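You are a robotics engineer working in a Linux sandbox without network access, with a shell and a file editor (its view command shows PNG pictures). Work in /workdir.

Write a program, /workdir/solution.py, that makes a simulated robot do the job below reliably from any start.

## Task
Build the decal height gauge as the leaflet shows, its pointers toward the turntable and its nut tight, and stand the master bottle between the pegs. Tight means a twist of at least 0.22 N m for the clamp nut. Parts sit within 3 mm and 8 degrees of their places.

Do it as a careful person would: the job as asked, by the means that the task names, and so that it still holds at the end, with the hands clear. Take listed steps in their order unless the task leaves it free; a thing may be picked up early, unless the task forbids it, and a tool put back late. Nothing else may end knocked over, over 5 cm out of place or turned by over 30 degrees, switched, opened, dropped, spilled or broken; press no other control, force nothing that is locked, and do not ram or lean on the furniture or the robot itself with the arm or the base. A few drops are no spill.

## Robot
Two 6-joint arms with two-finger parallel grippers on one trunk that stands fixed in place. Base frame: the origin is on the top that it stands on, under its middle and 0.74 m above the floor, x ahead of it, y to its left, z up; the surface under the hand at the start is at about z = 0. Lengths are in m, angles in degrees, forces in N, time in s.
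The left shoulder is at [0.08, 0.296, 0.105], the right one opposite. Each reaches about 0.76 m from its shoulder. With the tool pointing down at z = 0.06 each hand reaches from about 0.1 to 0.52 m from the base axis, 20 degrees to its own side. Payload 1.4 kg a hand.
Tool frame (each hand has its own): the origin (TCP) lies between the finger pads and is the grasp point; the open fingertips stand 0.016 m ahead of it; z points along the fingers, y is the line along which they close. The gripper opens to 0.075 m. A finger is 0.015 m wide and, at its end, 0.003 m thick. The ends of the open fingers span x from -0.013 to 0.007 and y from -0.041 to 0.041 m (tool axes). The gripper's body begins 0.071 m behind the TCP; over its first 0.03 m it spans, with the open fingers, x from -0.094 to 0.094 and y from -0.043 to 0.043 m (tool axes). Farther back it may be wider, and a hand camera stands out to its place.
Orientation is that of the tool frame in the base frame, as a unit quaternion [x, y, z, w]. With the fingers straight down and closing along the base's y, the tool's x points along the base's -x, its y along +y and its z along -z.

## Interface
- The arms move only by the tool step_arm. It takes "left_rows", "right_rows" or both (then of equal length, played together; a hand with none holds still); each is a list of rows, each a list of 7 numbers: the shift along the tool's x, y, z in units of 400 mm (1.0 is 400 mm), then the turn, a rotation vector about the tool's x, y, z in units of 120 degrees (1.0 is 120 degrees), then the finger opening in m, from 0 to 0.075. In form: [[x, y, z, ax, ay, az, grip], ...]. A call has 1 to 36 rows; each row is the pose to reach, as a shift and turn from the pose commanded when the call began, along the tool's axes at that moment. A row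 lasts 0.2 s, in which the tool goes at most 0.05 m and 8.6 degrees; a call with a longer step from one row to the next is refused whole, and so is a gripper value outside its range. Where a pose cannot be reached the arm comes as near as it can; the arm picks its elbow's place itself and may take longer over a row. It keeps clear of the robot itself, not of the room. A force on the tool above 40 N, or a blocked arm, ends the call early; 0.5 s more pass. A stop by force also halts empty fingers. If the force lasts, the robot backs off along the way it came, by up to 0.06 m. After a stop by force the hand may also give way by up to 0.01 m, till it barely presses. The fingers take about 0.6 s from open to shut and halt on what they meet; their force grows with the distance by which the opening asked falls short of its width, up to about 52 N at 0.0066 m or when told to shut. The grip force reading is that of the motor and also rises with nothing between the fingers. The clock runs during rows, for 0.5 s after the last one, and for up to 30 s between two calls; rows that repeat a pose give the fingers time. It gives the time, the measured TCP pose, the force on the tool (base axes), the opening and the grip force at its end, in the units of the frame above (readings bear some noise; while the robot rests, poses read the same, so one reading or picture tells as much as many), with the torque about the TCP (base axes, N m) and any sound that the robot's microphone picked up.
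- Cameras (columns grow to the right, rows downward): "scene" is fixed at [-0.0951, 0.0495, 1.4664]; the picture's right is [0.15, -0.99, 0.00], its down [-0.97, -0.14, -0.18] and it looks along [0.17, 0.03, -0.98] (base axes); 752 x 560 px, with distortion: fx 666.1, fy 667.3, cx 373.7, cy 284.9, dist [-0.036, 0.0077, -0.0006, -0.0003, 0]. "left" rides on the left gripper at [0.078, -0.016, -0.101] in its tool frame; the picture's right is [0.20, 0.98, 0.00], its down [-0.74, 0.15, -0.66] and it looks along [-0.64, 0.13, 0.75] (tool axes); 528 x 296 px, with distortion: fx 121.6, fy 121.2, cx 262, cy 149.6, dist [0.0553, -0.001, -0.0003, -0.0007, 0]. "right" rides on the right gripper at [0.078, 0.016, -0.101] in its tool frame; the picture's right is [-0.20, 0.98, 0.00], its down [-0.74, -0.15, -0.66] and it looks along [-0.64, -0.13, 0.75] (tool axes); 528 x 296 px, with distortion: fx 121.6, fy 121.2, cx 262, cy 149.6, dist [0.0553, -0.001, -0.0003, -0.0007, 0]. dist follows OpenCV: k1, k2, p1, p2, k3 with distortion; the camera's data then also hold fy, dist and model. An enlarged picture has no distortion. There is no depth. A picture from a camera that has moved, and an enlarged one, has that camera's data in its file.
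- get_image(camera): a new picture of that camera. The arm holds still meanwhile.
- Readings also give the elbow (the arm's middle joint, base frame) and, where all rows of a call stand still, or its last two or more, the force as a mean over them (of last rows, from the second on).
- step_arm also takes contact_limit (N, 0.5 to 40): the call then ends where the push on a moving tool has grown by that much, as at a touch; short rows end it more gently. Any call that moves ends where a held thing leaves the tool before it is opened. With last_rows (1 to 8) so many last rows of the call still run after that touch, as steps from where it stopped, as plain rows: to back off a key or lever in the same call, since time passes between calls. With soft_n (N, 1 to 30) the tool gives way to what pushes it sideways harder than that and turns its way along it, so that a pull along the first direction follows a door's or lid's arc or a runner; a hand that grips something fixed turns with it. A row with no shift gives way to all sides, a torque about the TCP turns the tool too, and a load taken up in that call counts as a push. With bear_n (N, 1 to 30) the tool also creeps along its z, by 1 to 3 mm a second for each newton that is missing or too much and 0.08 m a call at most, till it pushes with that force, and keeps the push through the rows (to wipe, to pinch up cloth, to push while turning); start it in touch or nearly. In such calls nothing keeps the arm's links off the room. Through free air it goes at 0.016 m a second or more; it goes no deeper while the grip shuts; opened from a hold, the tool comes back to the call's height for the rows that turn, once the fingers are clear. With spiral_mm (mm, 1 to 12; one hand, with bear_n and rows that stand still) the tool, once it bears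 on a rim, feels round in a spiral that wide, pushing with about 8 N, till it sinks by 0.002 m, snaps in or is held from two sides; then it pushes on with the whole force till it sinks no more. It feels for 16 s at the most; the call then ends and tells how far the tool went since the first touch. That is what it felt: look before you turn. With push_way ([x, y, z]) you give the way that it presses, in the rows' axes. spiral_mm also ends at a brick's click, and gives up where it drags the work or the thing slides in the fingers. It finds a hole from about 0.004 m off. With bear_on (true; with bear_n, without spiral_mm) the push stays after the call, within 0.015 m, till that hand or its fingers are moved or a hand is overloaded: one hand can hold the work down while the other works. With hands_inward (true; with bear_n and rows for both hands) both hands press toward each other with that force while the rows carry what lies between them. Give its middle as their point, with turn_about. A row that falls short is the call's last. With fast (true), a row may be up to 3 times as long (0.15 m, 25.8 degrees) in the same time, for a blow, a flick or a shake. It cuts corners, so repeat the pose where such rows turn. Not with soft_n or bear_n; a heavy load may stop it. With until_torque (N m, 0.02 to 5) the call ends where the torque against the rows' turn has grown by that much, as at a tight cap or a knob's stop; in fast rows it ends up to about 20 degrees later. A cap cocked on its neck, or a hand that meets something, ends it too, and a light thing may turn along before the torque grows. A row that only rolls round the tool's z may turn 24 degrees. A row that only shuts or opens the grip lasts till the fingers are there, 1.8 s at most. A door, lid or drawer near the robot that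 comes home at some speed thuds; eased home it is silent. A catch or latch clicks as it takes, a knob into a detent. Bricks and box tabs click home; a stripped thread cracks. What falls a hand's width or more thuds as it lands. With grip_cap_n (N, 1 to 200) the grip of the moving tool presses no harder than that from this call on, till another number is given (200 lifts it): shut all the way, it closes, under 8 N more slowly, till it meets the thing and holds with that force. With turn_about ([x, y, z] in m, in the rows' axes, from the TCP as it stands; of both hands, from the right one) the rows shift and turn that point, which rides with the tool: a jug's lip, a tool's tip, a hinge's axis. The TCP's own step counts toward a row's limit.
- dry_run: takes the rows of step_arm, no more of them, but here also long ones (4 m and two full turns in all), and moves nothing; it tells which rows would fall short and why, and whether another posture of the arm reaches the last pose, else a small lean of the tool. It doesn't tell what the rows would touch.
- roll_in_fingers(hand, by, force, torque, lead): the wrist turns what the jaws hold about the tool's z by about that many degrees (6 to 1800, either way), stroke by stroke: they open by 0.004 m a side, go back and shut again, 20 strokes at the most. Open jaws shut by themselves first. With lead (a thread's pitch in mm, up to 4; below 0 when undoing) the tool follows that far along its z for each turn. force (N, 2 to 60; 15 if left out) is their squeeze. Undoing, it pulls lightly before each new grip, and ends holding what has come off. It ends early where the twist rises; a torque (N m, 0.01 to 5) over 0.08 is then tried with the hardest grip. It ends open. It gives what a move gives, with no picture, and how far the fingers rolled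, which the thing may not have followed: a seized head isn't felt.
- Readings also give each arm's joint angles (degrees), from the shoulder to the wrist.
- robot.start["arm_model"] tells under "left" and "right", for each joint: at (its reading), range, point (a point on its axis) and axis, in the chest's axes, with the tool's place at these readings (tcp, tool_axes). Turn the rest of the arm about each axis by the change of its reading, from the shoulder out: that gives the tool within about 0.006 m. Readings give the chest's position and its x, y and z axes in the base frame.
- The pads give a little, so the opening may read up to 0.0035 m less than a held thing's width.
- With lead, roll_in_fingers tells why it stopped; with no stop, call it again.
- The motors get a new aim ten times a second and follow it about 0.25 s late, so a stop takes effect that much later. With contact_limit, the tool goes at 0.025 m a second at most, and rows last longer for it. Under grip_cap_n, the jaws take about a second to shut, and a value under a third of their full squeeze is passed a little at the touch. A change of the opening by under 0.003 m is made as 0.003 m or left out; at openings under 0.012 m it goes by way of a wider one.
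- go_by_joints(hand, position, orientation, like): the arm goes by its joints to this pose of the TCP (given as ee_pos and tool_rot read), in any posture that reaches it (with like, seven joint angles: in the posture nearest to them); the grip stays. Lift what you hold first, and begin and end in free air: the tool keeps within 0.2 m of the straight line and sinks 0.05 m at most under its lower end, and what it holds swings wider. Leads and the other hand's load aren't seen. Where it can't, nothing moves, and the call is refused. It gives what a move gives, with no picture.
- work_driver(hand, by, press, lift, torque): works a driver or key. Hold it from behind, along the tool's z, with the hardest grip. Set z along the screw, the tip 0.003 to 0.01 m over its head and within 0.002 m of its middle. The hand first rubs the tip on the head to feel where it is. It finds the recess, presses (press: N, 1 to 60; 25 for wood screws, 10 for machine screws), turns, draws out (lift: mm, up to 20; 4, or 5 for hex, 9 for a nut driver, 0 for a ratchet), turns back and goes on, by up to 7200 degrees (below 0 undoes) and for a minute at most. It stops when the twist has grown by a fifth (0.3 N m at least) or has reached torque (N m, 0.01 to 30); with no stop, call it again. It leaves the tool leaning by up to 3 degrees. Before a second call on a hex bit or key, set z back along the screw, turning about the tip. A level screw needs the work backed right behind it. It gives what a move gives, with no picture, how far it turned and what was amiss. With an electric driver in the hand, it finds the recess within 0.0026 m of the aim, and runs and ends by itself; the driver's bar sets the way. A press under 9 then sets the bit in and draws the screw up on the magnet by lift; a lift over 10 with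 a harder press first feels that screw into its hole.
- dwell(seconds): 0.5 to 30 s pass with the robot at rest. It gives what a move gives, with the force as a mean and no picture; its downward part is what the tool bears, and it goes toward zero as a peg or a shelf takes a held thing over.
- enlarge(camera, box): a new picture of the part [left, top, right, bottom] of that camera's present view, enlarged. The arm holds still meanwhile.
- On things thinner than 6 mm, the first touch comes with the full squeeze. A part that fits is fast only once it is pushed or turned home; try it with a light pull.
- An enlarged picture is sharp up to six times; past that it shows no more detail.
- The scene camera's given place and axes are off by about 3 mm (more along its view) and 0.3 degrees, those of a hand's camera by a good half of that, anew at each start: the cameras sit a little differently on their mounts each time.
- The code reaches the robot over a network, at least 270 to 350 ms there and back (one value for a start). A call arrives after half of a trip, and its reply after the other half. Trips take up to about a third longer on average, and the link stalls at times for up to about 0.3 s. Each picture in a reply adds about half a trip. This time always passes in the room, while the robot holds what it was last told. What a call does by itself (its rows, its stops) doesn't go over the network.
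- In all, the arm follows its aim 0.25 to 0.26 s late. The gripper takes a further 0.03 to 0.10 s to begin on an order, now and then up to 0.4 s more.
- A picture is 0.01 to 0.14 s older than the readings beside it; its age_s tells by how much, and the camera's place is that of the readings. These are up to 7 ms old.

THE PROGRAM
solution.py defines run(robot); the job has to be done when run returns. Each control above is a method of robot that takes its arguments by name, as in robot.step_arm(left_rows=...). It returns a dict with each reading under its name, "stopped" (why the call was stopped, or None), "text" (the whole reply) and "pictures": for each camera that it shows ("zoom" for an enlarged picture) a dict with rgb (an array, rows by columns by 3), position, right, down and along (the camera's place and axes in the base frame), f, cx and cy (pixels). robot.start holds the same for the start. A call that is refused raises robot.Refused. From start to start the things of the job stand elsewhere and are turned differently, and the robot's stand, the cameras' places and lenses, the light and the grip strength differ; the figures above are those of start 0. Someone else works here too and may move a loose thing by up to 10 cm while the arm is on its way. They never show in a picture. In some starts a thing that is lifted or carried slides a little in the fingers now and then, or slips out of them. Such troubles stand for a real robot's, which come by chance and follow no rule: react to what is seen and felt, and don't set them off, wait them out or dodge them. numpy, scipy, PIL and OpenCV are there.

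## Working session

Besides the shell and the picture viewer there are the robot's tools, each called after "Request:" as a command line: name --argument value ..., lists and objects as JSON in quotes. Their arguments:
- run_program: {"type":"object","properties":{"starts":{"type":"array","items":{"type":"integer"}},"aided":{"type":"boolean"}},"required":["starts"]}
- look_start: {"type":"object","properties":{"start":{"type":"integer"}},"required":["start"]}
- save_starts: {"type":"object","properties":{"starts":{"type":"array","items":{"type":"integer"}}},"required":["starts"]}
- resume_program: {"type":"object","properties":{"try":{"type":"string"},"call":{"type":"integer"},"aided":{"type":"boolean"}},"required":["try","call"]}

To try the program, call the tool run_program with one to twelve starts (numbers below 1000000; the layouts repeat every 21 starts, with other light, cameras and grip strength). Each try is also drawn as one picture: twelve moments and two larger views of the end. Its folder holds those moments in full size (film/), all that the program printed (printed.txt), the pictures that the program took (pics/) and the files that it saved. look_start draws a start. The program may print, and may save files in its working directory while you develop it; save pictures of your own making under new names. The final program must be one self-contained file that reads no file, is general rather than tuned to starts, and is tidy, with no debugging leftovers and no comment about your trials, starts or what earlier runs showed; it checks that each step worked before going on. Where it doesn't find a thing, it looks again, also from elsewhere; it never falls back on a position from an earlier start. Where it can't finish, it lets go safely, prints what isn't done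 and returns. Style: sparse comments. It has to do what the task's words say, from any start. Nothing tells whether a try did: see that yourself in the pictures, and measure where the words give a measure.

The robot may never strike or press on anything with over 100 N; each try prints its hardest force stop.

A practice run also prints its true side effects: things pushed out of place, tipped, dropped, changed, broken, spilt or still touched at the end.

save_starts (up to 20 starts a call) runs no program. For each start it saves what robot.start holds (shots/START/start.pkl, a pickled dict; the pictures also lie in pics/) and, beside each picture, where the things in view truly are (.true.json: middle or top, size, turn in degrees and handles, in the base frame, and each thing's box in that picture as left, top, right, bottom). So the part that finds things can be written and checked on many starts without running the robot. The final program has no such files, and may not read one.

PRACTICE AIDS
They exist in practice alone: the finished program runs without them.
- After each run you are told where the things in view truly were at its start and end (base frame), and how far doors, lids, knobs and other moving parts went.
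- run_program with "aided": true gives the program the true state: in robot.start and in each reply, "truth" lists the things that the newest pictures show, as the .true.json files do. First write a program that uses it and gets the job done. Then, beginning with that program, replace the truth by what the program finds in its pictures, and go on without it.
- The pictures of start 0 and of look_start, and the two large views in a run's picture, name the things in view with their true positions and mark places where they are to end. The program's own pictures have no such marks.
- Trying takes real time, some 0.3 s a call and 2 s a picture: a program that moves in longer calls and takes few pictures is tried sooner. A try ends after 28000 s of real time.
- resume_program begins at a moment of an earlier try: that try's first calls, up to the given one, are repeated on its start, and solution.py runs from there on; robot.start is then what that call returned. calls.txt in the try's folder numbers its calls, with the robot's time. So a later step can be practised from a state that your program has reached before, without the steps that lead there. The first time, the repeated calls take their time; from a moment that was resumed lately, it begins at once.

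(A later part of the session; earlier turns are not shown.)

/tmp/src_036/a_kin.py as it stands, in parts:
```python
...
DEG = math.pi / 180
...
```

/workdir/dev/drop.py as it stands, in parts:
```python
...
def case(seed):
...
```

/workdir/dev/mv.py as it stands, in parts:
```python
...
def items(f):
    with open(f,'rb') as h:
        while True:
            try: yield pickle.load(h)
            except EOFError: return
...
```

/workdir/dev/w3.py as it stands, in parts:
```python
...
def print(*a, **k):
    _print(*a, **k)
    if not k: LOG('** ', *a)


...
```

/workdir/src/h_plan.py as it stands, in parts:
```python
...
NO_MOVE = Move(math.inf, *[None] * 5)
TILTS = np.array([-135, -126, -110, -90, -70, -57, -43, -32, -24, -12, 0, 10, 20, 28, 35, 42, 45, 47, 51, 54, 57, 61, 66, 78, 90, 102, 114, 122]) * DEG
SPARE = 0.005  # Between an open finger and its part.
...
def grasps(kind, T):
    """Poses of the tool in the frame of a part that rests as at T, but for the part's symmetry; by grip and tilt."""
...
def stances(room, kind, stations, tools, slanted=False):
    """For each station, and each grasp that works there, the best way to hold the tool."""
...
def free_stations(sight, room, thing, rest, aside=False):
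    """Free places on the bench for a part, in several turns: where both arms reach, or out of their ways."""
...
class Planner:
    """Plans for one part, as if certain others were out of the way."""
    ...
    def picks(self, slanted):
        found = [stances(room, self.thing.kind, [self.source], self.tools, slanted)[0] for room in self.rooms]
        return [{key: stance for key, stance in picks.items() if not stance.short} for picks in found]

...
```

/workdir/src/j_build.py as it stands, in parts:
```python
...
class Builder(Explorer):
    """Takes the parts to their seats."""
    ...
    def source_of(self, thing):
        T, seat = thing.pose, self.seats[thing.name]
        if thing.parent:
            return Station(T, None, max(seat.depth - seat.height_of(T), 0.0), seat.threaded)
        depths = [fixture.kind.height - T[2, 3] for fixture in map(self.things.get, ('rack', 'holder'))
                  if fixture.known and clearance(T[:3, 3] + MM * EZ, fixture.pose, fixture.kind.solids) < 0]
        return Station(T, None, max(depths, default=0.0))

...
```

```bash
cd /workdir; cat src/b_shapes.py src/g_room.py
```

```text
from a_kin import *
# ---
# Shapes, in mm. A part's origin is on its axis, at its foot.

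def lathe(profile, n=32):
    """Faces swept by a (radius, height) outline that runs outward, upward, then inward; n = 4 gives a square."""
    angles = (np.arange(n + 1) + 0.5) * 2 * math.pi / n
    ring = np.stack([np.cos(angles), np.sin(angles)], 1) * (math.sqrt(2) if n == 4 else 1)
    faces = []
    for (r0, z0), (r1, z1) in zip(profile, profile[1:]):
        for u, v in zip(ring, ring[1:]):
            quad = [(*(v * r0), z0), (*(v * r1), z1), (*(u * r1), z1), (*(u * r0), z0)]
            faces.append(np.array(quad[:3] if r0 == 0 else quad[:2] + quad[3:] if r1 == 0 else quad))
    return faces


def tube(outer, inner, z0, z1, cut_out, cut_in, n=32):
    profile = [(inner + cut_in, z0), (outer - cut_out, z0), (outer, z0 + cut_out), (outer, z1 - cut_out),
               (outer - cut_out, z1), (inner + cut_in, z1), (inner, z1 - cut_in), (inner, z0 + cut_in),
               (inner + cut_in, z0)]
    return lathe([p for p, q in zip(profile, [None] + profile) if p != q], n)


def loft(rings):
    rings = [np.array(ring, float) for ring in rings]
    walls = [np.array([a[i - 1], a[i], b[i], b[i - 1]]) for a, b in zip(rings, rings[1:]) for i in range(len(a))]
    return walls + [rings[-1], rings[0][::-1]]


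def prism(outline, z0, z1):
    return loft([[(x, y, z) for x, y in outline] for z in (z0, z1)])


def block(x0, x1, y0, y1, z0, z1):
    return prism([(x0, y0), (x1, y0), (x1, y1), (x0, y1)], z0, z1)


def moved(faces, T):
    return [apply(T, f) for f in faces]


class Shape:
    """Faces that hide what lies behind them, edges that may show in a picture, and points spread over the skin."""

    def __init__(self, *bodies, marks=()):
        triangles, edges = [], []
        for k, faces in enumerate(bodies + tuple(marks)):
            shared = {}
            for f in faces:
                normal = np.cross(f, np.roll(f, -1, 0)).sum(0)
                if k < len(bodies):
                    triangles += [f[[0, i, i + 1]] for i in range(1, len(f) - 1)]
                corners = [tuple(p) for p in np.round(f, 3) + 0.0]
                for a, b in zip(corners, corners[1:] + corners[:1]):
                    shared.setdefault((min(a, b), max(a, b)), []).append(normal / norm(normal))
            edges += [[a, b, *n] for (a, b), n in shared.items() if len(n) == 2 and n[0] @ n[1] < 0.9999]
        edges = np.array(edges)
        self.triangles = V = np.array(triangles) * MM
        self.a, self.b, self.n0, self.n1 = edges[:, 0] * MM, edges[:, 1] * MM, edges[:, 2], edges[:, 3]
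        self.bend = np.arccos(np.clip((self.n0 * self.n1).sum(1), -1, 1))
        self.low, self.high = V.min((0, 1)), V.max((0, 1))
        self.middle = (self.low + self.high) / 2
        self.radius = norm(V - self.middle).max()
        area = np.cross(V[:, 1] - V[:, 0], V[:, 2] - V[:, 0])
        dice = np.random.default_rng(0)
        k = np.searchsorted(np.cumsum(norm(area)), (np.arange(240) + 0.5) / 240 * norm(area).sum())
        self.skin = (V[k] * dice.dirichlet([2, 2, 2], len(k))[..., None]).sum(1)
        self.skin_normals = area[k] / norm(area[k])[:, None]


def box(x0, x1, y0, y1, z0, z1):
    return (x0 + x1) / 2, (y0 + y1) / 2, (z0 + z1) / 2, (x1 - x0) / 2, (y1 - y0) / 2, (z1 - z0) / 2, 0


def drum(r, z0, z1, x=0):
    return x, 0, (z0 + z1) / 2, r, r, (z1 - z0) / 2, 1


Grip = namedtuple('Grip', 'ahead z heading width awkward')


def grip(width, z, heading=0, ahead=0, awkward=False):
    return Grip(ahead * MM, z * MM, heading * DEG, width * MM, awkward)


class Kind:
    """A sort of thing: its look, a spot that shows well, rough solids, symmetry (0 folds: round), rests and grips."""

    def __init__(self, shape, colour, spot, solids, folds=0, two_sided=False, rests=(), grips=(), floor=0, weight=0.2):
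        self.shape, self.colour, self.folds, self.two_sided = shape, colour, folds, two_sided
        self.spot, self.spot_size = np.array(spot[:3]) * MM, spot[3] * MM
        self.solids = np.array(solids, float) * ([MM] * 6 + [1])
        self.height = shape.high[2]
        self.rests = [np.eye(4)] + [shift(z=z * MM) @ spin(tip * DEG, axis) @ shift(z=-at * MM)
                                    for axis, tip, at, z in rests]
        self.grips, self.floor, self.weight = grips, floor * MM, weight


def ring(colour, outer, inner, height, cut_out=0.5, cut_in=1.0, marks=()):
    return Kind(Shape(tube(outer, inner, 0, height, cut_out, cut_in), marks=marks), colour, (0, 0, 0.6 * height, 1.2 * outer),
                [drum(outer, 0, height)], 0, True, [(1, 90, height / 2, outer)],
                [grip(2 * outer, min(height - 6, 0.65 * height))])


SPINDLE, SOCKET, PEG_CIRCLE = 40, -68, 43
SPACERS = {'yellow': 16, 'green': 28, 'orange': 46, 'purple': 20}
QUARTERS = spin(np.arange(4) * math.pi / 2)


def make_kinds():
    slab = loft([[(x * (110 - cut), y * (70 - cut), z) for x, y in ((-1, -1), (1, -1), (1, 1), (-1, 1))]
                 for cut, z in ((0, 0.6), (0, 11.2), (0.8, 12))])
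    screw_head = lathe([(0, 0), (4.6, 0), (4.6, 0.3), (0, 0.31)], 16)
    plate = Shape(slab, moved(lathe([(0, 0), (6, 0), (6, 32.4), (4.4, 34), (0, 34)], 24), shift(SPINDLE)),
                  moved(tube(18, 8.3, -2, 32, 0, 1.2, 4), shift(SOCKET)),
                  marks=[moved(screw_head, shift(x, y, 12.6)) for x in (-98, 98) for y in (-58, 58)])
    hole = moved(lathe([(5.8, 14), (4.9, 14.01), (4.3, 13.4), (4.3, 12)], 16), shift(PEG_CIRCLE))
    spoke = [(20.2, -11, 0), (55, -11, 0), (55, 0, 0), (55, 11, 0), (20.2, 11, 0), (18.6, 13.5, 0), (16.3, 16.3, 0), (13.5, 18.6, 0)]
    star = apply(QUARTERS, spoke).reshape(-1, 3)
    bore = star / norm(star)[:, None]
    rings = (11.4 * bore, star, star + 14 * EZ, 11.4 * bore + 14 * EZ, 10.4 * bore + 13 * EZ, 10.4 * bore + EZ, 11.4 * bore)
    cross = Shape(loft(rings)[:-2], marks=[moved(hole, T) for T in QUARTERS])
    peg = Shape(lathe([(0, 0), (3, 0), (4, 1), (4, 11), (7, 11), (7, 22.6), (4.5, 27), (0, 27)], 24))
    column = Shape(lathe([(0, 0), (6.8, 0), (8, 1.2), (8, 20)], 4), lathe([(0, 19), (15, 19), (15, 24), (0, 24)]),
                   lathe([(6, 23), (6, 177), (4, 181), (0, 181)], 4),
                   lathe([(4, 180), (4, 204.8), (2.8, 206), (0, 206)], 24))
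    pointer = Shape(tube(15, 6.35, 0, 12, 0, 1.5, 4), prism([(14, -8.2), (54, -3), (64, 0), (54, 3), (14, 8.2)], 3, 9))
    nut = Shape(lathe([(4.9, 0), (9.3, 0), (9.3, 6.2), (17.7, 6.2), (17.7, 20), (4.9, 20), (4.9, 0)]))
    bottle = Shape(lathe([(0, 0), (31.5, 0), (33.3, 3), (35.6, 40), (39.7, 120), (40.6, 148), (39.3, 160), (35.3, 168),
                          (31, 171.7), (26, 174.3), (16.6, 178.3), (16.6, 207.5), (0, 207.5)], 40))
    lean = spin(-60.7 * DEG, 0)
    leaflet = Shape(moved(block(-210, 210, -308, 0, -2, 0), lean), marks=[moved(block(-191, -83, -85, -13, 0, 0.1), lean)])
    leaflet.skin = apply(lean, [(x, y, 0) for x in (-186, -175, -165, -92) for y in range(-78, -15, 6)]) * MM
    leaflet.skin_normals = np.tile(lean[:3, 2], (len(leaflet.skin), 1))
    kinds = {
        'plate': Kind(plate, 'blue', (0, 0, 12, 80), [box(-110, 110, -70, 70, 0, 12), drum(6, 0, 34, SPINDLE),
                                      box(SOCKET - 18, SOCKET + 18, -18, 18, 0, 32)], 1),
        'leaflet': Kind(leaflet, 'blue', (-137, -24, 43, 55), [box(-210, 210, -200, -z * 151 / 269, z, z + 15) for z in range(0, 270, 15)], 1),
        'rack': Kind(Shape(block(-95, 95, -20, 20, 0, 14)), 'wood', (0, 0, 14, 50), [box(-95, 95, -20, 20, 0, 14)], 2),
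        'holder': Kind(Shape(block(-40, 40, -25, 25, 0, 5), tube(20, 8.4, -2, 26, 0, 1.5, 4)), 'wood',
                       (0, 0, 12, 32), [box(-40, 40, -25, 25, 0, 6), box(-20, 20, -20, 20, 0, 26)], 2),
        'bottle': Kind(bottle, 'red', (0, 0, 130, 55), [drum(36, 0, 45), drum(40.6, 45, 168), drum(33, 168, 176), drum(16.6, 176, 208)],
                       rests=[(1, 87.1, 100, 38.6)], grips=[grip(33, 190)], floor=179, weight=3.9),
        'bush': ring('bronze', 10, 6.4, 22, 0.8, 0.8),
        'bearing': ring('steel', 22, 10.4, 11, marks=[lathe([(21, 3.85), (22, 3.85), (22, 7.15), (21, 7.15)])]),
        'cross': Kind(cross, 'black', (0, 0, 12, 40), [drum(23, 0, 14), box(-55, 55, -11, 11, 0, 14), box(-11, 11, -55, 55, 0, 14)], 4,
                      grips=[grip(52, 7, 45), grip(22, 7, 0, -42, True)]),
        'peg': Kind(peg, 'white', (0, 0, 20, 9), [drum(4, 0, 11), drum(7, 11, 27)], rests=[(1, 90, 13.5, 7), (1, 180, 0, 27)],
                    grips=[grip(14, 18)], floor=11),
        'column': Kind(column, 'mirror', (0, 0, 24, 16), [box(-8, 8, -8, 8, 0, 19), drum(15, 19, 24), box(-6, 6, -6, 6, 24, 181),
                                         drum(4, 181, 206)], 4, rests=[(1, 93.3, 103, 10.3)], weight=1.1,
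                       grips=[grip(12, z) for z in (163, 140, 110)] + [grip(8, 197, a, 0, True) for a in (0, 30, 60)]),
        'washer': ring('steel', 15, 4.6, 9),
        'nut': Kind(nut, 'black', (0, 0, 16, 20), [drum(10, 0, 6), drum(18, 6, 20)], rests=[(1, 90, 13, 17.6), (1, 180, 0, 20)],
                    grips=[grip(36, 14)], floor=2)}
    for colour, height in SPACERS.items():
        kinds[colour + ' spacer'] = ring(colour, 13, 9.05, height)
        kinds[colour + ' pointer'] = Kind(pointer, colour, (10, 0, 9, 22), [box(-15, 15, -15, 15, 0, 12), box(15, 40, -8, 8, 3, 9),
                                                            box(40, 64, -5, 5, 3, 9)], 1, True, [(0, 90, 6, 15)],
                                          [grip(30, 6, a) for a in (0, 180)] + [grip(30, 6, a, -16, True) for a in (90, -90)])
    return kinds


KINDS = make_kinds()

# Cuts through a finger, in the tool's frame: z, from x, to x, inner y, outer y.
FINGER = np.array([(-61, -76, 5.9, 4.5, 25), (-42.6, -58, 5.9, 3.3, 20.3), (-12.5, -30, 5.9, 1.2, 7.55),
                   (0.4, -17.4, 5.9, 0.15, 5.3), (14.8, -4.8, 5.9, 0.25, 2.75)])
FINGER_RINGS = np.array([[(x0, y0, z), (x1, y0, z), (x1, y1, z), (x0, y1, z)] for z, x0, x1, y0, y1 in FINGER])
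FINGERS = {side: Shape(loft(FINGER_RINGS[:, ::side] * [1, side, 1])) for side in (1, -1)}
PALM = Shape(block(-95, 8, -43, 43, -85, -59))


def clearance(points, T, solids):
    """How far each point lies from the nearest of the solids that stand at T; below zero within them."""
    d = np.abs(apply(inv(T), points)[..., None, :] - solids[:, :3])
    d[..., :2] = np.where(solids[:, 6:] > 0, norm(d[..., :2])[..., None] * [1, 0], d[..., :2])
    d -= solids[:, 3:6]
    return (norm(np.maximum(d, 0)) + np.minimum(d.max(-1), 0)).min(-1)
from f_arm import *
# ---
class Room:
    """All that one arm must keep clear of."""
    MARGIN = 0.018

    def __init__(self, sight, arm, ceiling=0.0, alone=False, without=()):
        self.arm, self.ceiling, self.dice = arm, ceiling, sight.dice
        self.things = [(thing, thing.pose, thing.middle) for thing in sight.known() if thing not in (arm.load, *without)]
        self.walls = inv(sight.plate.pose)
        self.other = np.column_stack(arm.other.hull(arm.other.frames))[:3 if alone else None]
        self.balls = np.vstack([POST[:-2], self.other])
        self.margins = np.where(arm.ball_links == 5, 3 * MM, 9 * MM)

    def to_things(self, points, radii, lowered=0.0):
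        least = np.minimum(points[..., 2] - radii - self.ceiling + lowered, 0.06)
        seen = apply(self.walls, points)
        least = np.minimum(least, np.minimum(BENCH[1, 0] - seen[..., 0], seen[..., 1] - BENCH[0, 1]) - radii - 0.006)
        radii = np.broadcast_to(radii, least.shape)
        flat, low, high = points.reshape(-1, 3), points.min((0, 1)) - 0.1, points.max((0, 1)) + 0.1
        for thing, T, middle in self.things:
            size = thing.kind.shape.radius
            if (middle > low - size).all() and (middle < high + size).all():
                near = (np.square(flat - middle).sum(1).reshape(least.shape) < np.square(radii + size + 0.03))
                gaps = clearance(points[near], T, thing.kind.solids) - radii[near] - thing.vague
                least[near] = np.minimum(least[near], gaps)
        return least.min(1)

    @staticmethod
    def to_balls(points, radii, centres, sizes):
        square = np.square(points).sum(-1)[..., None] + np.square(centres).sum(-1)[..., None, :]
        square -= 2 * points @ np.swapaxes(centres, -1, -2)
        return (np.sqrt(np.maximum(square, 0)) - sizes - radii[:, None]).min((1, 2))

    def apart(self, frames, balls):
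        """The room between some balls and the arm above its mount."""
        centres, radii = self.arm.hull(frames)
        return self.to_balls(centres[:, 3:-2], radii[3:-2], balls[:, :3], balls[:, 3])

    def gaps(self, angles, gap, load=None, coarse=False):
        """For each posture the least room about the arm, its fingers at that gap and the points that they hold."""
        arm, link = self.arm, self.arm.ball_links
        frames = arm.root.pose @ links(angles)
        balls, radii = arm.balls(frames), arm.radii + self.margins
        finger = FINGER_POINTS[::3 if coarse else 1] + np.broadcast_to(gap, len(angles))[:, None, None] * EY / 2
        held = [] if load is None else [np.broadcast_to(load, (len(angles), *load.shape))]
        tips = apply(frames[:, 5], np.hstack([finger, finger * [1, -1, 1], *held]))
        high = balls[:, link > 1], radii[link > 1]
        hand = np.hstack([balls[:, link > 3], tips[:, ::5]]), np.append(radii[link > 3], 0 * tips[0, ::5, 0] + 0.008)
        upper = balls[:, link == 1], radii[link == 1], self.ceiling
        return np.min([self.to_things(*high), self.to_things(*upper), self.to_things(tips, 0.0),
                       (clearance(balls[:, link == 5], np.eye(4), FEET[:2]) - arm.radii[link == 5]).min(1),
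                       (clearance(hand[0], np.eye(4), FEET[2:]) - hand[1]).min(1) + 0.003,
                       self.to_balls(*high, POST[:-2, :3], POST[:-2, 3]), self.apart(frames, self.other),
                       self.to_balls(*hand, self.balls[:, :3], self.balls[:, 3]) + 0.003,
                       self.to_balls(*hand, balls[:, link < 2], arm.radii[link < 2]) + 0.008,
                       self.to_balls(hand[0][:, 4:], hand[1][4:], balls[:, link == 2], arm.radii[link == 2]) + 0.02,
                       # At a straight elbow, or with the wrist over the shoulder, the robot may change its posture.
                       0.25 * (angles[:, 2] + 72 * DEG), norm(frames[:, 4, :2, 3] - frames[:, 0, :2, 3]) - 0.07], 0)

    def to_body(self, angles):
        """The room between hand and body as the robot itself reckons it; it refuses postures with none."""
        arm, body, own = self.arm, np.vstack([POST, MOUNTS, self.other]), self.arm.ball_links < 2
        frames, mitten = arm.origin @ links(angles - arm.belief.x[arm.zeros]), MITTEN * [1, arm.side, 1, 1, 1, 1, 1]
        return np.minimum((clearance(body[:, :3], frames[:, 5], mitten) - body[:, 3]).min(1),
                          (clearance(arm.balls(frames)[:, own], frames[:, 5], mitten) - arm.radii[own] - 0.003).min(1))

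    def unease(self, angles):
        """The cost of postures: near their joints' ends, stretched, near the robot's body, or like ones that failed."""
        swing, elbow, yaw, roll = np.abs(angles[:, 0]), angles[:, 2], np.abs(angles[:, 4]), np.abs(angles[:, 5])
        return (0.15 * np.maximum(0, 10 - self.arm.leeway(angles) / DEG) + np.maximum(0, 2.6 - self.to_body(angles) / 0.007) ** 2
                + 0.5 * yaw + 0.25 * roll + 3 * np.minimum(elbow + 0.2, 0) ** 2 + np.maximum(swing - 1.7, 0)
                + sum(2.5 * np.exp(-norm(angles - failed) / 0.4) for failed in self.arm.shunned))

    def path(self, start, end, gap):
        """Corners of a free way between two postures, or None."""
        arm, dice = self.arm, self.dice
        load = arm.load and apply(inv(arm.pose) @ arm.load.pose, arm.load.kind.shape.skin[::1 if arm.load.kind.height > 0.1 else 4])
        ends = np.array([start, end])
        tight, weights = self.gaps(ends, gap, load, True) - 0.002, np.array([0.35, 0.4, 0.35, 0.22, 0.17, 0.08])
        close, widening = self.to_body(ends) - 0.002, 0.12
        if tight[1] < -0.007 - self.ceiling:
            return None

        def far(a, b):
            return norm((a - b) * weights)

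        def free_part(a, b):
            """The postures on the straight way from a to b, up to the first that is too tight."""
            way = np.linspace(a, b, int(far(a, b) / 0.012) + 2)
            for first in range(1, len(way), 12):
                part = way[first:first + 12]
                more = widening * far(part[:, None], ends)
                blocked = self.gaps(part, gap, load, True) < np.minimum((tight + more).min(1), self.MARGIN)
                blocked |= self.to_body(part) < np.minimum((close + more).min(1), 0.025)
                if blocked.any():
                    return way[:first + blocked.argmax()]
            return way

        def free(a, b):
            return np.allclose(free_part(a, b)[-1], b)

        def grow(tree, aim):
            branch = tree[far(np.array([way[-1] for way in tree]), aim).argmin()]
            way = free_part(branch[-1], aim)
            if len(way) > 2 or np.allclose(way[-1], aim):
                tree += [branch + [posture] for posture in way[:0:-8][::-1]]
                return tree[-1]
            return None

        def raised(angles, by):
            T = shift(z=by) @ links(angles)[5]
            for lean in np.arange(0, 70, 5) * DEG:
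                higher = solve_joints(pose(rot(-lean * turns(2, angles[0])[:, 1]) @ T[:3, :3], T[:3, 3]))
                if arm.leeway(higher) > 2 * DEG:
                    return higher
            return angles

        def shortened(way):
            short = [way[0]]
            while len(way) > 1:
                way = way[next((k for k in range(len(way) - 1, 1, -1) if free(way[0], way[k])), 1):]
                short.append(way[0])
            return short

        if free(start, end):
            return [start, end]
        heights = links(ends)[:, 5, 2, 3] + arm.origin[2, 3]
        for level in (0.09, 0.13, 0.18, 0.25, 0.32, 0.4, 0.48):
            way = [start, *(raised(a, max(level - z, 0.02)) for a, z in zip(ends, heights)), end]
            if all(free(a, b) for a, b in zip(way, way[1:])):
                return shortened(way)
        trees = [[start]], [[end]]
        for (tree, angles), by in itertools.product(zip(trees, ends), (0.03, 0.07, 0.12, 0.2, 0.3)):
            grow(tree, raised(angles, by))
        for k in range(5000):
            own, other, widening = trees[k % 2], trees[1 - k % 2], 0.12 if k < 2500 else 0.04
            near = own[dice.integers(len(own))][-1] if k % 3 else start + (end - start) * dice.uniform()
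            aim = near + dice.normal(0, dice.uniform(0.2, 1.0), 6) * [0.6, 0.3, 0.8, 1, 1, 1]
            aim = np.clip(aim, arm.low + 5 * DEG, arm.high - 5 * DEG)
            branch = grow(own, aim)
            meeting = branch and grow(other, branch[-1])
            if meeting and np.allclose(meeting[-1], branch[-1]):
                return shortened((branch + meeting[-2::-1])[::-1 if k % 2 else 1])
        return None


class Station:
    """Where a part rests, on what, how far it must rise to come free, and whether it is threaded on the column."""

    def __init__(self, local, parent=None, depth=0.0, threaded=False):
        self.local, self.parent, self.depth, self.threaded = local, parent, depth, threaded

    def at(self, height):
        return (self.parent.pose if self.parent else np.eye(4)) @ shift(z=height) @ self.local

    def height_of(self, T):
        return float((self.at(1) - self.at(0))[:3, 3] @ (T - self.at(0))[:3, 3])
```

```bash
cd /workdir/dev; cat > ud.py <<'E'
from drop import *
s, W, t, r = case(int(sys.argv[1])); print(s, t.name, r, t.middle)
src = Builder.source_of(W, t); seat = W.seats[t.name]
P = Planner(W, t, src)
print('tools', sorted(round(k[1]/DEG) for k in P.tools))
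for sl in (False, True):
    t0 = time.time(); picks = P.picks(sl)
    print(sl, [[(round(k[1]/DEG), round(v.cost,1)) for k, v in p.items()] for p in picks], time.time()-t0)
for rest in t.kind.rests:
    t0 = time.time()
    st = free_stations(W, P.rooms_after[0], t, rest); tools = grasps(t.kind, rest)
    pl = [stances(room, t.kind, st, P.tools) for room in P.rooms_after]
    print('rest', len(st), 'places', sorted({round(k[1]/DEG) for a in pl for b in a for k in b}), time.time()-t0)
    pl = [stances(room, t.kind, st, tools) for room in P.rooms_after]
    print('   own', sorted({round(k[1]/DEG) for a in pl for b in a for k in b}))
    print('   ends', [sorted(round(k[1]/DEG) for k in stances(room, t.kind, [seat], tools)[0]) for room in P.rooms_after], time.time()-t0)
E
export OMP_NUM_THREADS=1 PYTHONPATH=.:$PYTHONPATH; timeout 200 python ud.py 4; timeout 200 python ud.py 12
```

```text
15 nut 2 [0.3 0.1 0. ]
tools [-135, -126, -110, -90, -70, -57, -43, -32, -24, -12, 0, 10, 20, 28, 35, 42, 45, 47, 51, 54, 57, 61, 66, 78, 90, 102, 114, 122]
False [[(-135, np.float64(1.2))], [(-135, np.float64(0.5))]] 0.2023298740386963
True [[(-135, np.float64(1.2))], [(-135, np.float64(0.5))]] 0.9547531604766846
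rest 24 places [] 8.043702363967896
   own [-32, -24, -12, 0, 10, 20, 28, 35, 42, 45, 47, 51]
   ends [[-43, 28, 35, 42, 45, 47, 51, 54, 57, 61, 66, 78, 90], [42, 45, 47, 51, 54, 57, 61, 66, 78, 90]] 16.375856399536133
rest 60 places [-126, -110, -90, -70, -57, -43, 47, 51, 54, 57, 61, 66, 78, 90, 102, 114, 122] 1.359956979751587
   own [-126, -110, -90, -70, -57, -43, 47, 51, 54, 57, 61, 66, 78, 90, 102, 114, 122]
   ends [[-70, -57, -43, 28, 35, 42, 45, 47, 51, 54, 57, 61, 66, 78, 90], [-70, 42, 45, 47, 51, 54, 57, 61, 66, 78, 90]] 2.5846590995788574
rest 60 places [-135] 4.492092847824097
   own [-135]
   ends [[-70, -57, -43, 35], [42, 45, 47, 51, 54, 57, 61, 66, 78, 90]] 8.78294587135315
12 peg 2 2 [ 0.2 -0.   0. ]
tools [-135, -126, -110, -90, -70, -57, -43, -32, -24, -12, 0, 10, 20, 28, 35, 42, 45, 47, 51, 54, 57, 61, 66, 78, 90, 102, 114, 122]
False [[(-135, np.float64(0.4))], [(-135, np.float64(0.5))]] 0.08086562156677246
True [[(-135, np.float64(0.4))], [(-135, np.float64(0.5))]] 0.3970644474029541
rest 24 places [] 6.439140796661377
   own [-43, -32, -24, -12, 0, 10, 20, 28, 35, 42, 45, 47, 51, 54]
   ends [[-24, 20, 28, 35, 42, 45, 47, 51, 54, 57, 61], [-43, -32, -24, -12, 0, 10, 20, 28, 35, 42, 45, 47, 51, 54, 57, 61]] 13.295057773590088
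rest 60 places [] 1.3205504417419434
   own [-126, -110, -90, -70, -57, -43, 51, 54, 57, 61, 66, 78, 90, 102, 114, 122]
   ends [[-32, -24, 10, 20, 28, 35, 42, 45, 47, 51, 54, 57, 61], [-43, -32, -24, -12, 0, 10, 20, 28, 35, 42, 45, 47, 51, 54, 57, 61]] 2.8512659072875977
rest 60 places [-135] 4.18785285949707
   own [-135]
   ends [[], []] 8.56515884399414
```

```bash
cd /workdir/dev; cat > ud2.py <<'E'
from drop import *
S.TILTS = np.array([-138,-135,-133,-131,-129,-127,-125,-123,120,123,126,129,132,135,138,141,144,147,150]) * DEG
for seed in sys.argv[1:]:
    s, W, t, r = case(int(seed)); print(s, t.name, r, t.middle)
    src = Builder.source_of(W, t); seat = W.seats[t.name]
    P = Planner(W, t, src)
    picks = P.picks(False)
    print([[(round(k[1]/DEG), round(float(v.cost),1)) for k, v in p.items()] for p in picks])
    rest = t.kind.rests[1]
    st = free_stations(W, P.rooms_after[0], t, rest)
    pl = [stances(room, t.kind, st, P.tools) for room in P.rooms_after]
    print('rest', len(st), 'places', sorted({round(k[1]/DEG) for a in pl for b in a for k in b}))
E
export OMP_NUM_THREADS=1 PYTHONPATH=.:$PYTHONPATH; head -20 ck.py; timeout 200 python ud2.py 4 12 20 24
```

```text
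import sys, os, glob, pickle, importlib.util
import numpy as np
spec = importlib.util.spec_from_file_location('sol', '/workdir/solution.py'); S = importlib.util.module_from_spec(spec); spec.loader.exec_module(S)
globals().update({k: v for k, v in vars(S).items() if not k.startswith('__') and k != 'print'})
class Fake:
    class Refused(Exception): pass
def load(pat):
    ck = pickle.load(open(sorted(glob.glob('/workdir/runs/' + pat))[-1], 'rb'))
    for p in ck['start']['pictures'].values(): p['rgb'] = np.zeros(p['rgb'], np.uint8)
    r = Fake(); r.start = ck['start']; W = S.Dev(r); W.restore(ck); return W
def nearest(W, arm, n=6):
    b = arm.balls(arm.frames); out = []
    for t in W.known():
        if t is arm.load: continue
        g = clearance(b, t.pose, t.kind.solids) - arm.radii
        for i in np.argsort(g)[:3]: out.append((round(g[i] * 1000, 1), t.name, int(arm.ball_links[i]), (arm.ball_places[i] * 1000).round().tolist(), arm.radii[i]))
    return sorted(out)[:n]
15 nut 2 [0.3 0.1 0. ]
[[(-138, 1.1), (-135, 1.2), (-133, 1.2), (-131, 1.3), (141, 2.0), (144, 1.2), (147, 1.1), (150, 1.0)], [(-138, 0.4), (-135, 0.5), (-133, 0.5), (-131, 0.6), (141, 2.3), (144, 1.4), (147, 1.3), (150, 1.2)]]
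rest 60 places [-133, -131, -129, -127, -125, -123, 120, 123, 126, 129, 132, 135, 138, 141]
12 peg 2 2 [ 0.2 -0.   0. ]
[[(-138, 0.4), (-135, 0.4), (-133, 0.5), (-131, 0.5), (141, 2.1), (144, 1.3), (147, 1.2), (150, 1.1)], [(-138, 0.4), (-135, 0.5), (-133, 0.6), (-131, 0.6), (141, 2.1), (144, 1.3), (147, 1.1), (150, 1.0)]]
rest 60 places []
18 peg 3 1 [0.  0.1 0. ]
[[], []]
rest 60 places [-129, -127, -125, -123, 120, 123, 126, 129, 132, 135, 138]
8 peg 4 2 [0.2 0.4 0. ]
[[(-138, 1.0), (-135, 1.1), (-133, 1.3), (-131, 1.3), (141, 1.9), (144, 1.1), (147, 1.0), (150, 0.8)], []]
rest 60 places []
```

```bash
cd /workdir; sed -i 's/TILTS = np.array(\[-135, -126,/TILTS = np.array([-132, -126,/' src/h_plan.py; python build.py dev/w.py; cd dev; export OMP_NUM_THREADS=1 PYTHONPATH=.:$PYTHONPATH; timeout 300 python drop.py 4,20,28; cat w.py; ls /workdir/resume.txt
```

```text
4 L 15 nut rest 2 [324.  91.  10.] plate 10 -> nut:r48:l0 6s
20 L 18 peg 3 rest 1 [23. 75.  7.] rack 27 -> peg:[peg 4]r10(26s):r20c10(23s):r47 50s
28 L 13 washer rest 1 [261. 181.  27.] plate 3 -> was:PULLr100c16(25s):l0 27s
import os, pickle, glob, time, traceback, types
STOP = None
KN = {'bronze bush': 'bush', 'thrust bearing': 'bearing', 'turntable cross': 'cross', 'centring peg': 'peg', 'square column': 'column',
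      'thick washer': 'washer', 'clamp nut': 'nut', 'master bottle': 'bottle'}
np.set_printoptions(precision=1, suppress=True, linewidth=200)


class Spy:
    k = 0

    def __init__(self, robot):
        self.r, self.start, self.Refused, self.n, self.t, self.truth = robot, robot.start, robot.Refused, 0, robot.start['time_s'], None

    def __getattr__(self, name):
        def call(**kw):
            self.n += 1
            r = getattr(self.r, name)(**kw)
            self.t = r.get('time_s', self.t)
            if r.get('pictures'): self.truth = r.get('truth'); self.k += 1
            odd = [l for l in r['text'].split('\n') if 'sound' in l.lower() or 'reach' in l or 'heard' in l]
            if r.get('stopped') or odd: LOG('  !!', name, r.get('stopped'), odd)
            return r
        return call


def LOG(*a):
    with open('log.txt', 'a') as f: print(f'{SPY.n:4d} {SPY.t:6.1f}', *a, file=f)


_print = print
def print(*a, **k):
    _print(*a, **k)
    if not k: LOG('** ', *a)


def overlay(W, view):
    im = np.ascontiguousarray(view.rgb[..., ::-1]); eye = inv(view.camera.pose)
    for t in W.known():
        f = view.cache.get(t.name)
        if f is None: continue
        o = Outline(view, t.kind.shape, eye @ t.pose, W.screens(view, t))
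        for p in view.pixels(apply(eye @ t.pose, o.P))[::2]:
            cv2.circle(im, tuple(np.round(p * 16).astype(int).tolist()), 6, (0, 255, 255) if f.score >= SEEN else (0, 0, 255), -1, cv2.LINE_AA, 4)
    return im


class Dev(Fitter):
    def twist_on(self, arm):
        r = arm.reply; n = inv(self.home.at(0)) @ arm.pose @ shift(*PAD); tw = Fitter.twist_on(arm)
        LOG(f'  nut h {self.home.height_of(self.things["nut"].pose) * 1000:.2f} pad', n[:3, 3] * 1000, f'yaw {math.atan2(n[1, 1], n[0, 1]) / DEG:.1f} gap {arm.gap * 1000:.1f} tw {tw:.2f}')
        return tw

    def clamp(self):
        self.save('clamp'); LOG('== clamp'); super().clamp()

    def frames(self):
        out = {'scene': self.scene, **self.things}
        for a in self.arms: out.update({a.hand + 'root': a.root, a.hand + 'cam': a.camera, a.hand + 'fing': a.fingers, a.hand: a})
        return out

    def save(self, tag):
        F = self.frames(); names = {id(v): k for k, v in F.items()}; st = {}
        for k, f in F.items():
            d = {n: v for n, v in vars(f).items() if n not in ('belief', 'robot', 'other', 'kind', 'cached', 'camera', 'fingers', 'root', 'reply')}
            for n in ('parent', 'load'):
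                if d.get(n) is not None: d[n] = names[id(d[n])]
            st[k] = d
        start = {k: v for k, v in self.first.items() if k != 'pictures'}
        start['pictures'] = {k: {**p, 'rgb': p['rgb'].shape} for k, p in self.first['pictures'].items()}
        pickle.dump(dict(st=st, tight=self.tight, x=self.belief.x, P=self.belief.P.astype(np.float64), start=start, n=SPY.n), open(f'ck_{SPY.n:04d}_{tag.replace(" ", "_")}.pkl', 'wb'))

    def restore(self, ck):
        self.tight = ck.get('tight', False); F = self.frames(); self.belief.x, self.belief.P = ck['x'], ck['P']
        for k, d in ck['st'].items():
            for n, v in d.items():
                if n in ('low', 'high', 'ball_links', 'ball_places', 'radii'): continue
                setattr(F[k], n, F[v] if n in ('parent', 'load') and v is not None else v)

    def true_pose(self, thing):
        best = None
        for t in SPY.truth or ():
            if KN.get(t['name'], t['name']) == thing.name.rstrip(' 1234'):
                yaw = t['yaw'] * DEG; p = np.array([*t['centre'][:2], t['foot_top_z'][0]])
                if 'pointer' in thing.name: yaw += np.pi; p[:2] -= 0.0245 * np.array([np.cos(yaw), np.sin(yaw)])
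                if thing.name == 'cross': yaw += np.pi / 4
                if best is None or norm(p - thing.pose[:3, 3]) < norm(best[0] - thing.pose[:3, 3]): best = p, yaw, t['tilt']
        return best

    def track_all(self, view, focus=()):
        t0 = time.process_time(); dbt = self.doubtful(); out = super().track_all(view, focus); txt = []
        txt += [f'{t.name} DROPPED' for t in dbt if not t.known] + [f'{t.name} sure' for t in dbt if t.known and t.witness is None]
        for t in self.known():
            f = view.cache.get(t.name)
            if f is not None and (t in focus or t is self.plate or (f.score < SEEN and f.share > 0.5)):
                tp = self.true_pose(t); e = ''
                if tp is not None and t in focus: e = f' e={(t.pose[:3, 3] - tp[0]) * 1000}' + (f'y{wrap(yaw_of(t.pose) - tp[1], 2 * np.pi / t.kind.folds) / DEG:.1f}' if t.kind.folds else '') + f't{tp[2]:.0f}'
                txt.append(f'{t.name} {f.score:.2f}/{f.share:.1f}{e}')
        fs = [view.cache[s].score for s in FINGERS.values() if view.cache.get(s)]
        LOG(f'    see {view.camera.name} z{view.f / view.camera.focal[0]:.1f}', '; '.join(txt), f'fing {np.round(fs, 2).tolist()}' if fs else '', f'{time.process_time() - t0:.1f}s')
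        with open('views.pkl', 'ab') as f: pickle.dump(dict(n=SPY.n, k=SPY.k, cam=view.camera.name, f=view.f, centre=view.centre, eye=view.camera.pose, poses={t.name: t.pose for t in self.known()}, truth=SPY.truth, arms=[(a.fingers.pose, a.gap) for a in self.arms]), f)
        os.makedirs('ov', exist_ok=True); cv2.imwrite(f'ov/{SPY.n:04d}.jpg', overlay(self, view), [1, 88])
        return out

    def find(self, view, thing, *a):
        ok = super().find(view, thing, *a)
        if ok: LOG('    found', thing.name, thing.pose[:3, 3] * 1000, f'up {thing.pose[2, 2]:.1f} score {ok:.2f}')
        return ok

    def fit_part(self, thing):
        self.save(thing.name); LOG('==', thing.name)
        if thing.name == STOP: raise Trouble('dev stop')
        return super().fit_part(thing)

    def pick(self, thing, move):
        LOG(f' pick {thing.name} {move.arm.hand} grip {thing.kind.grips.index(move.grip)} tilt {math.acos(-(thing.pose @ move.pick.tool)[2, 2]) / DEG:.0f} slant {norm(rotvec(move.pick.slant[:3, :3])) / DEG:.0f} cost {move.cost:.1f} short {move.place.short * 1000:.0f}', 'relay' * (move.station.parent is None))
        return super().pick(thing, move)

    def draw_near(self, thing, pull):
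        LOG(f' pull {thing.name} {pull.arm.hand} cost {pull.cost:.1f}', pull.way * 1000); return super().draw_near(thing, pull)

    def next_step(self, thing):
        t0 = time.process_time()
        try: return super().next_step(thing)
        finally: LOG(f'  planned in {time.process_time() - t0:.1f}s')

    def take_hold(self, arm, thing, stance):
        super().take_hold(arm, thing, stance); d = thing.local @ stance.tool
        LOG(f'  held gap {arm.gap * 1000:.1f} off', (apply(d, PAD) - PAD) * 1000, rotvec(d[:3, :3]) / DEG)

    def sink(self, arm, station, turn, height):
        m = inv(station.at(0) @ turn) @ arm.load.pose; ok = super().sink(arm, station, turn, height); n = inv(station.at(0) @ turn) @ arm.load.pose
        LOG(f'  sink to {height * 1000:.1f}: from', m[:3, 3] * 1000, rotvec(m[:3, :3]) / DEG, 'got', n[:3, 3] * 1000, rotvec(n[:3, :3]) / DEG, ok, 'F', arm.reply[arm.hand + '_force'])
        return ok

    def travel(self, arm, angles, grip=None):
        t0 = time.process_time()
        super().travel(arm, angles, grip); LOG(f'  travel {arm.hand}', arm.q / DEG, f'{time.process_time() - t0:.1f}s')


_glide = Arm.glide
def glide(self, T, speed=0.035, free=True):
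    ok = _glide(self, T, speed, free); d = inv(T) @ self.pose
    if free or not self.load: LOG('   glide err', (self.pose - T)[:3, 3] * 1000, f'{norm(rotvec(d[:3, :3])) / DEG:.1f} pay {self.payload:.1f} droop', self.droop / DEG, 'F', self.reply[self.hand + '_force'])
    return ok
Arm.glide = glide


_play = Arm.play
def play(self, aims, grip=None, **o):
    q0, a0 = self.q.copy(), self.aim.copy(); ok = _play(self, aims, grip, **o)
    with open('moves.pkl', 'ab') as f: pickle.dump(dict(n=SPY.n, hand=self.hand, q0=q0, a0=a0, aims=np.array(aims), q=self.q, pay=self.payload, held=bool(self.load), ok=ok, F=self.reply[self.hand + '_force'], M=self.reply[self.hand + '_ft_torque']), f)
    return ok
Arm.play = play
def run(robot):
    global SPY
    SPY = Spy(robot); ck = None
    if os.path.exists('/workdir/resume.txt') and robot.start['time_s'] > 0:
        ck = pickle.load(open(glob.glob('/workdir/runs/' + open('/workdir/resume.txt').read().strip())[0], 'rb'))
        for p in ck['start']['pictures'].values(): p['rgb'] = np.zeros(p['rgb'], np.uint8)
        SPY.start, SPY.n = ck['start'], ck['n']
    W = Dev(SPY); W.first = SPY.start
    if ck:
        W.restore(ck)
        for a in W.arms: a.sure = False; a.droop = np.array([0, 0.2, 0.2, 0, 0, 0]) * DEG
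    try:
        W.build(); print('DONE')
    except Exception as e:
        LOG(traceback.format_exc()); print(repr(e))
    W.save('end')
    W.stand_back()ls: cannot access '/workdir/resume.txt': No such file or directory
```

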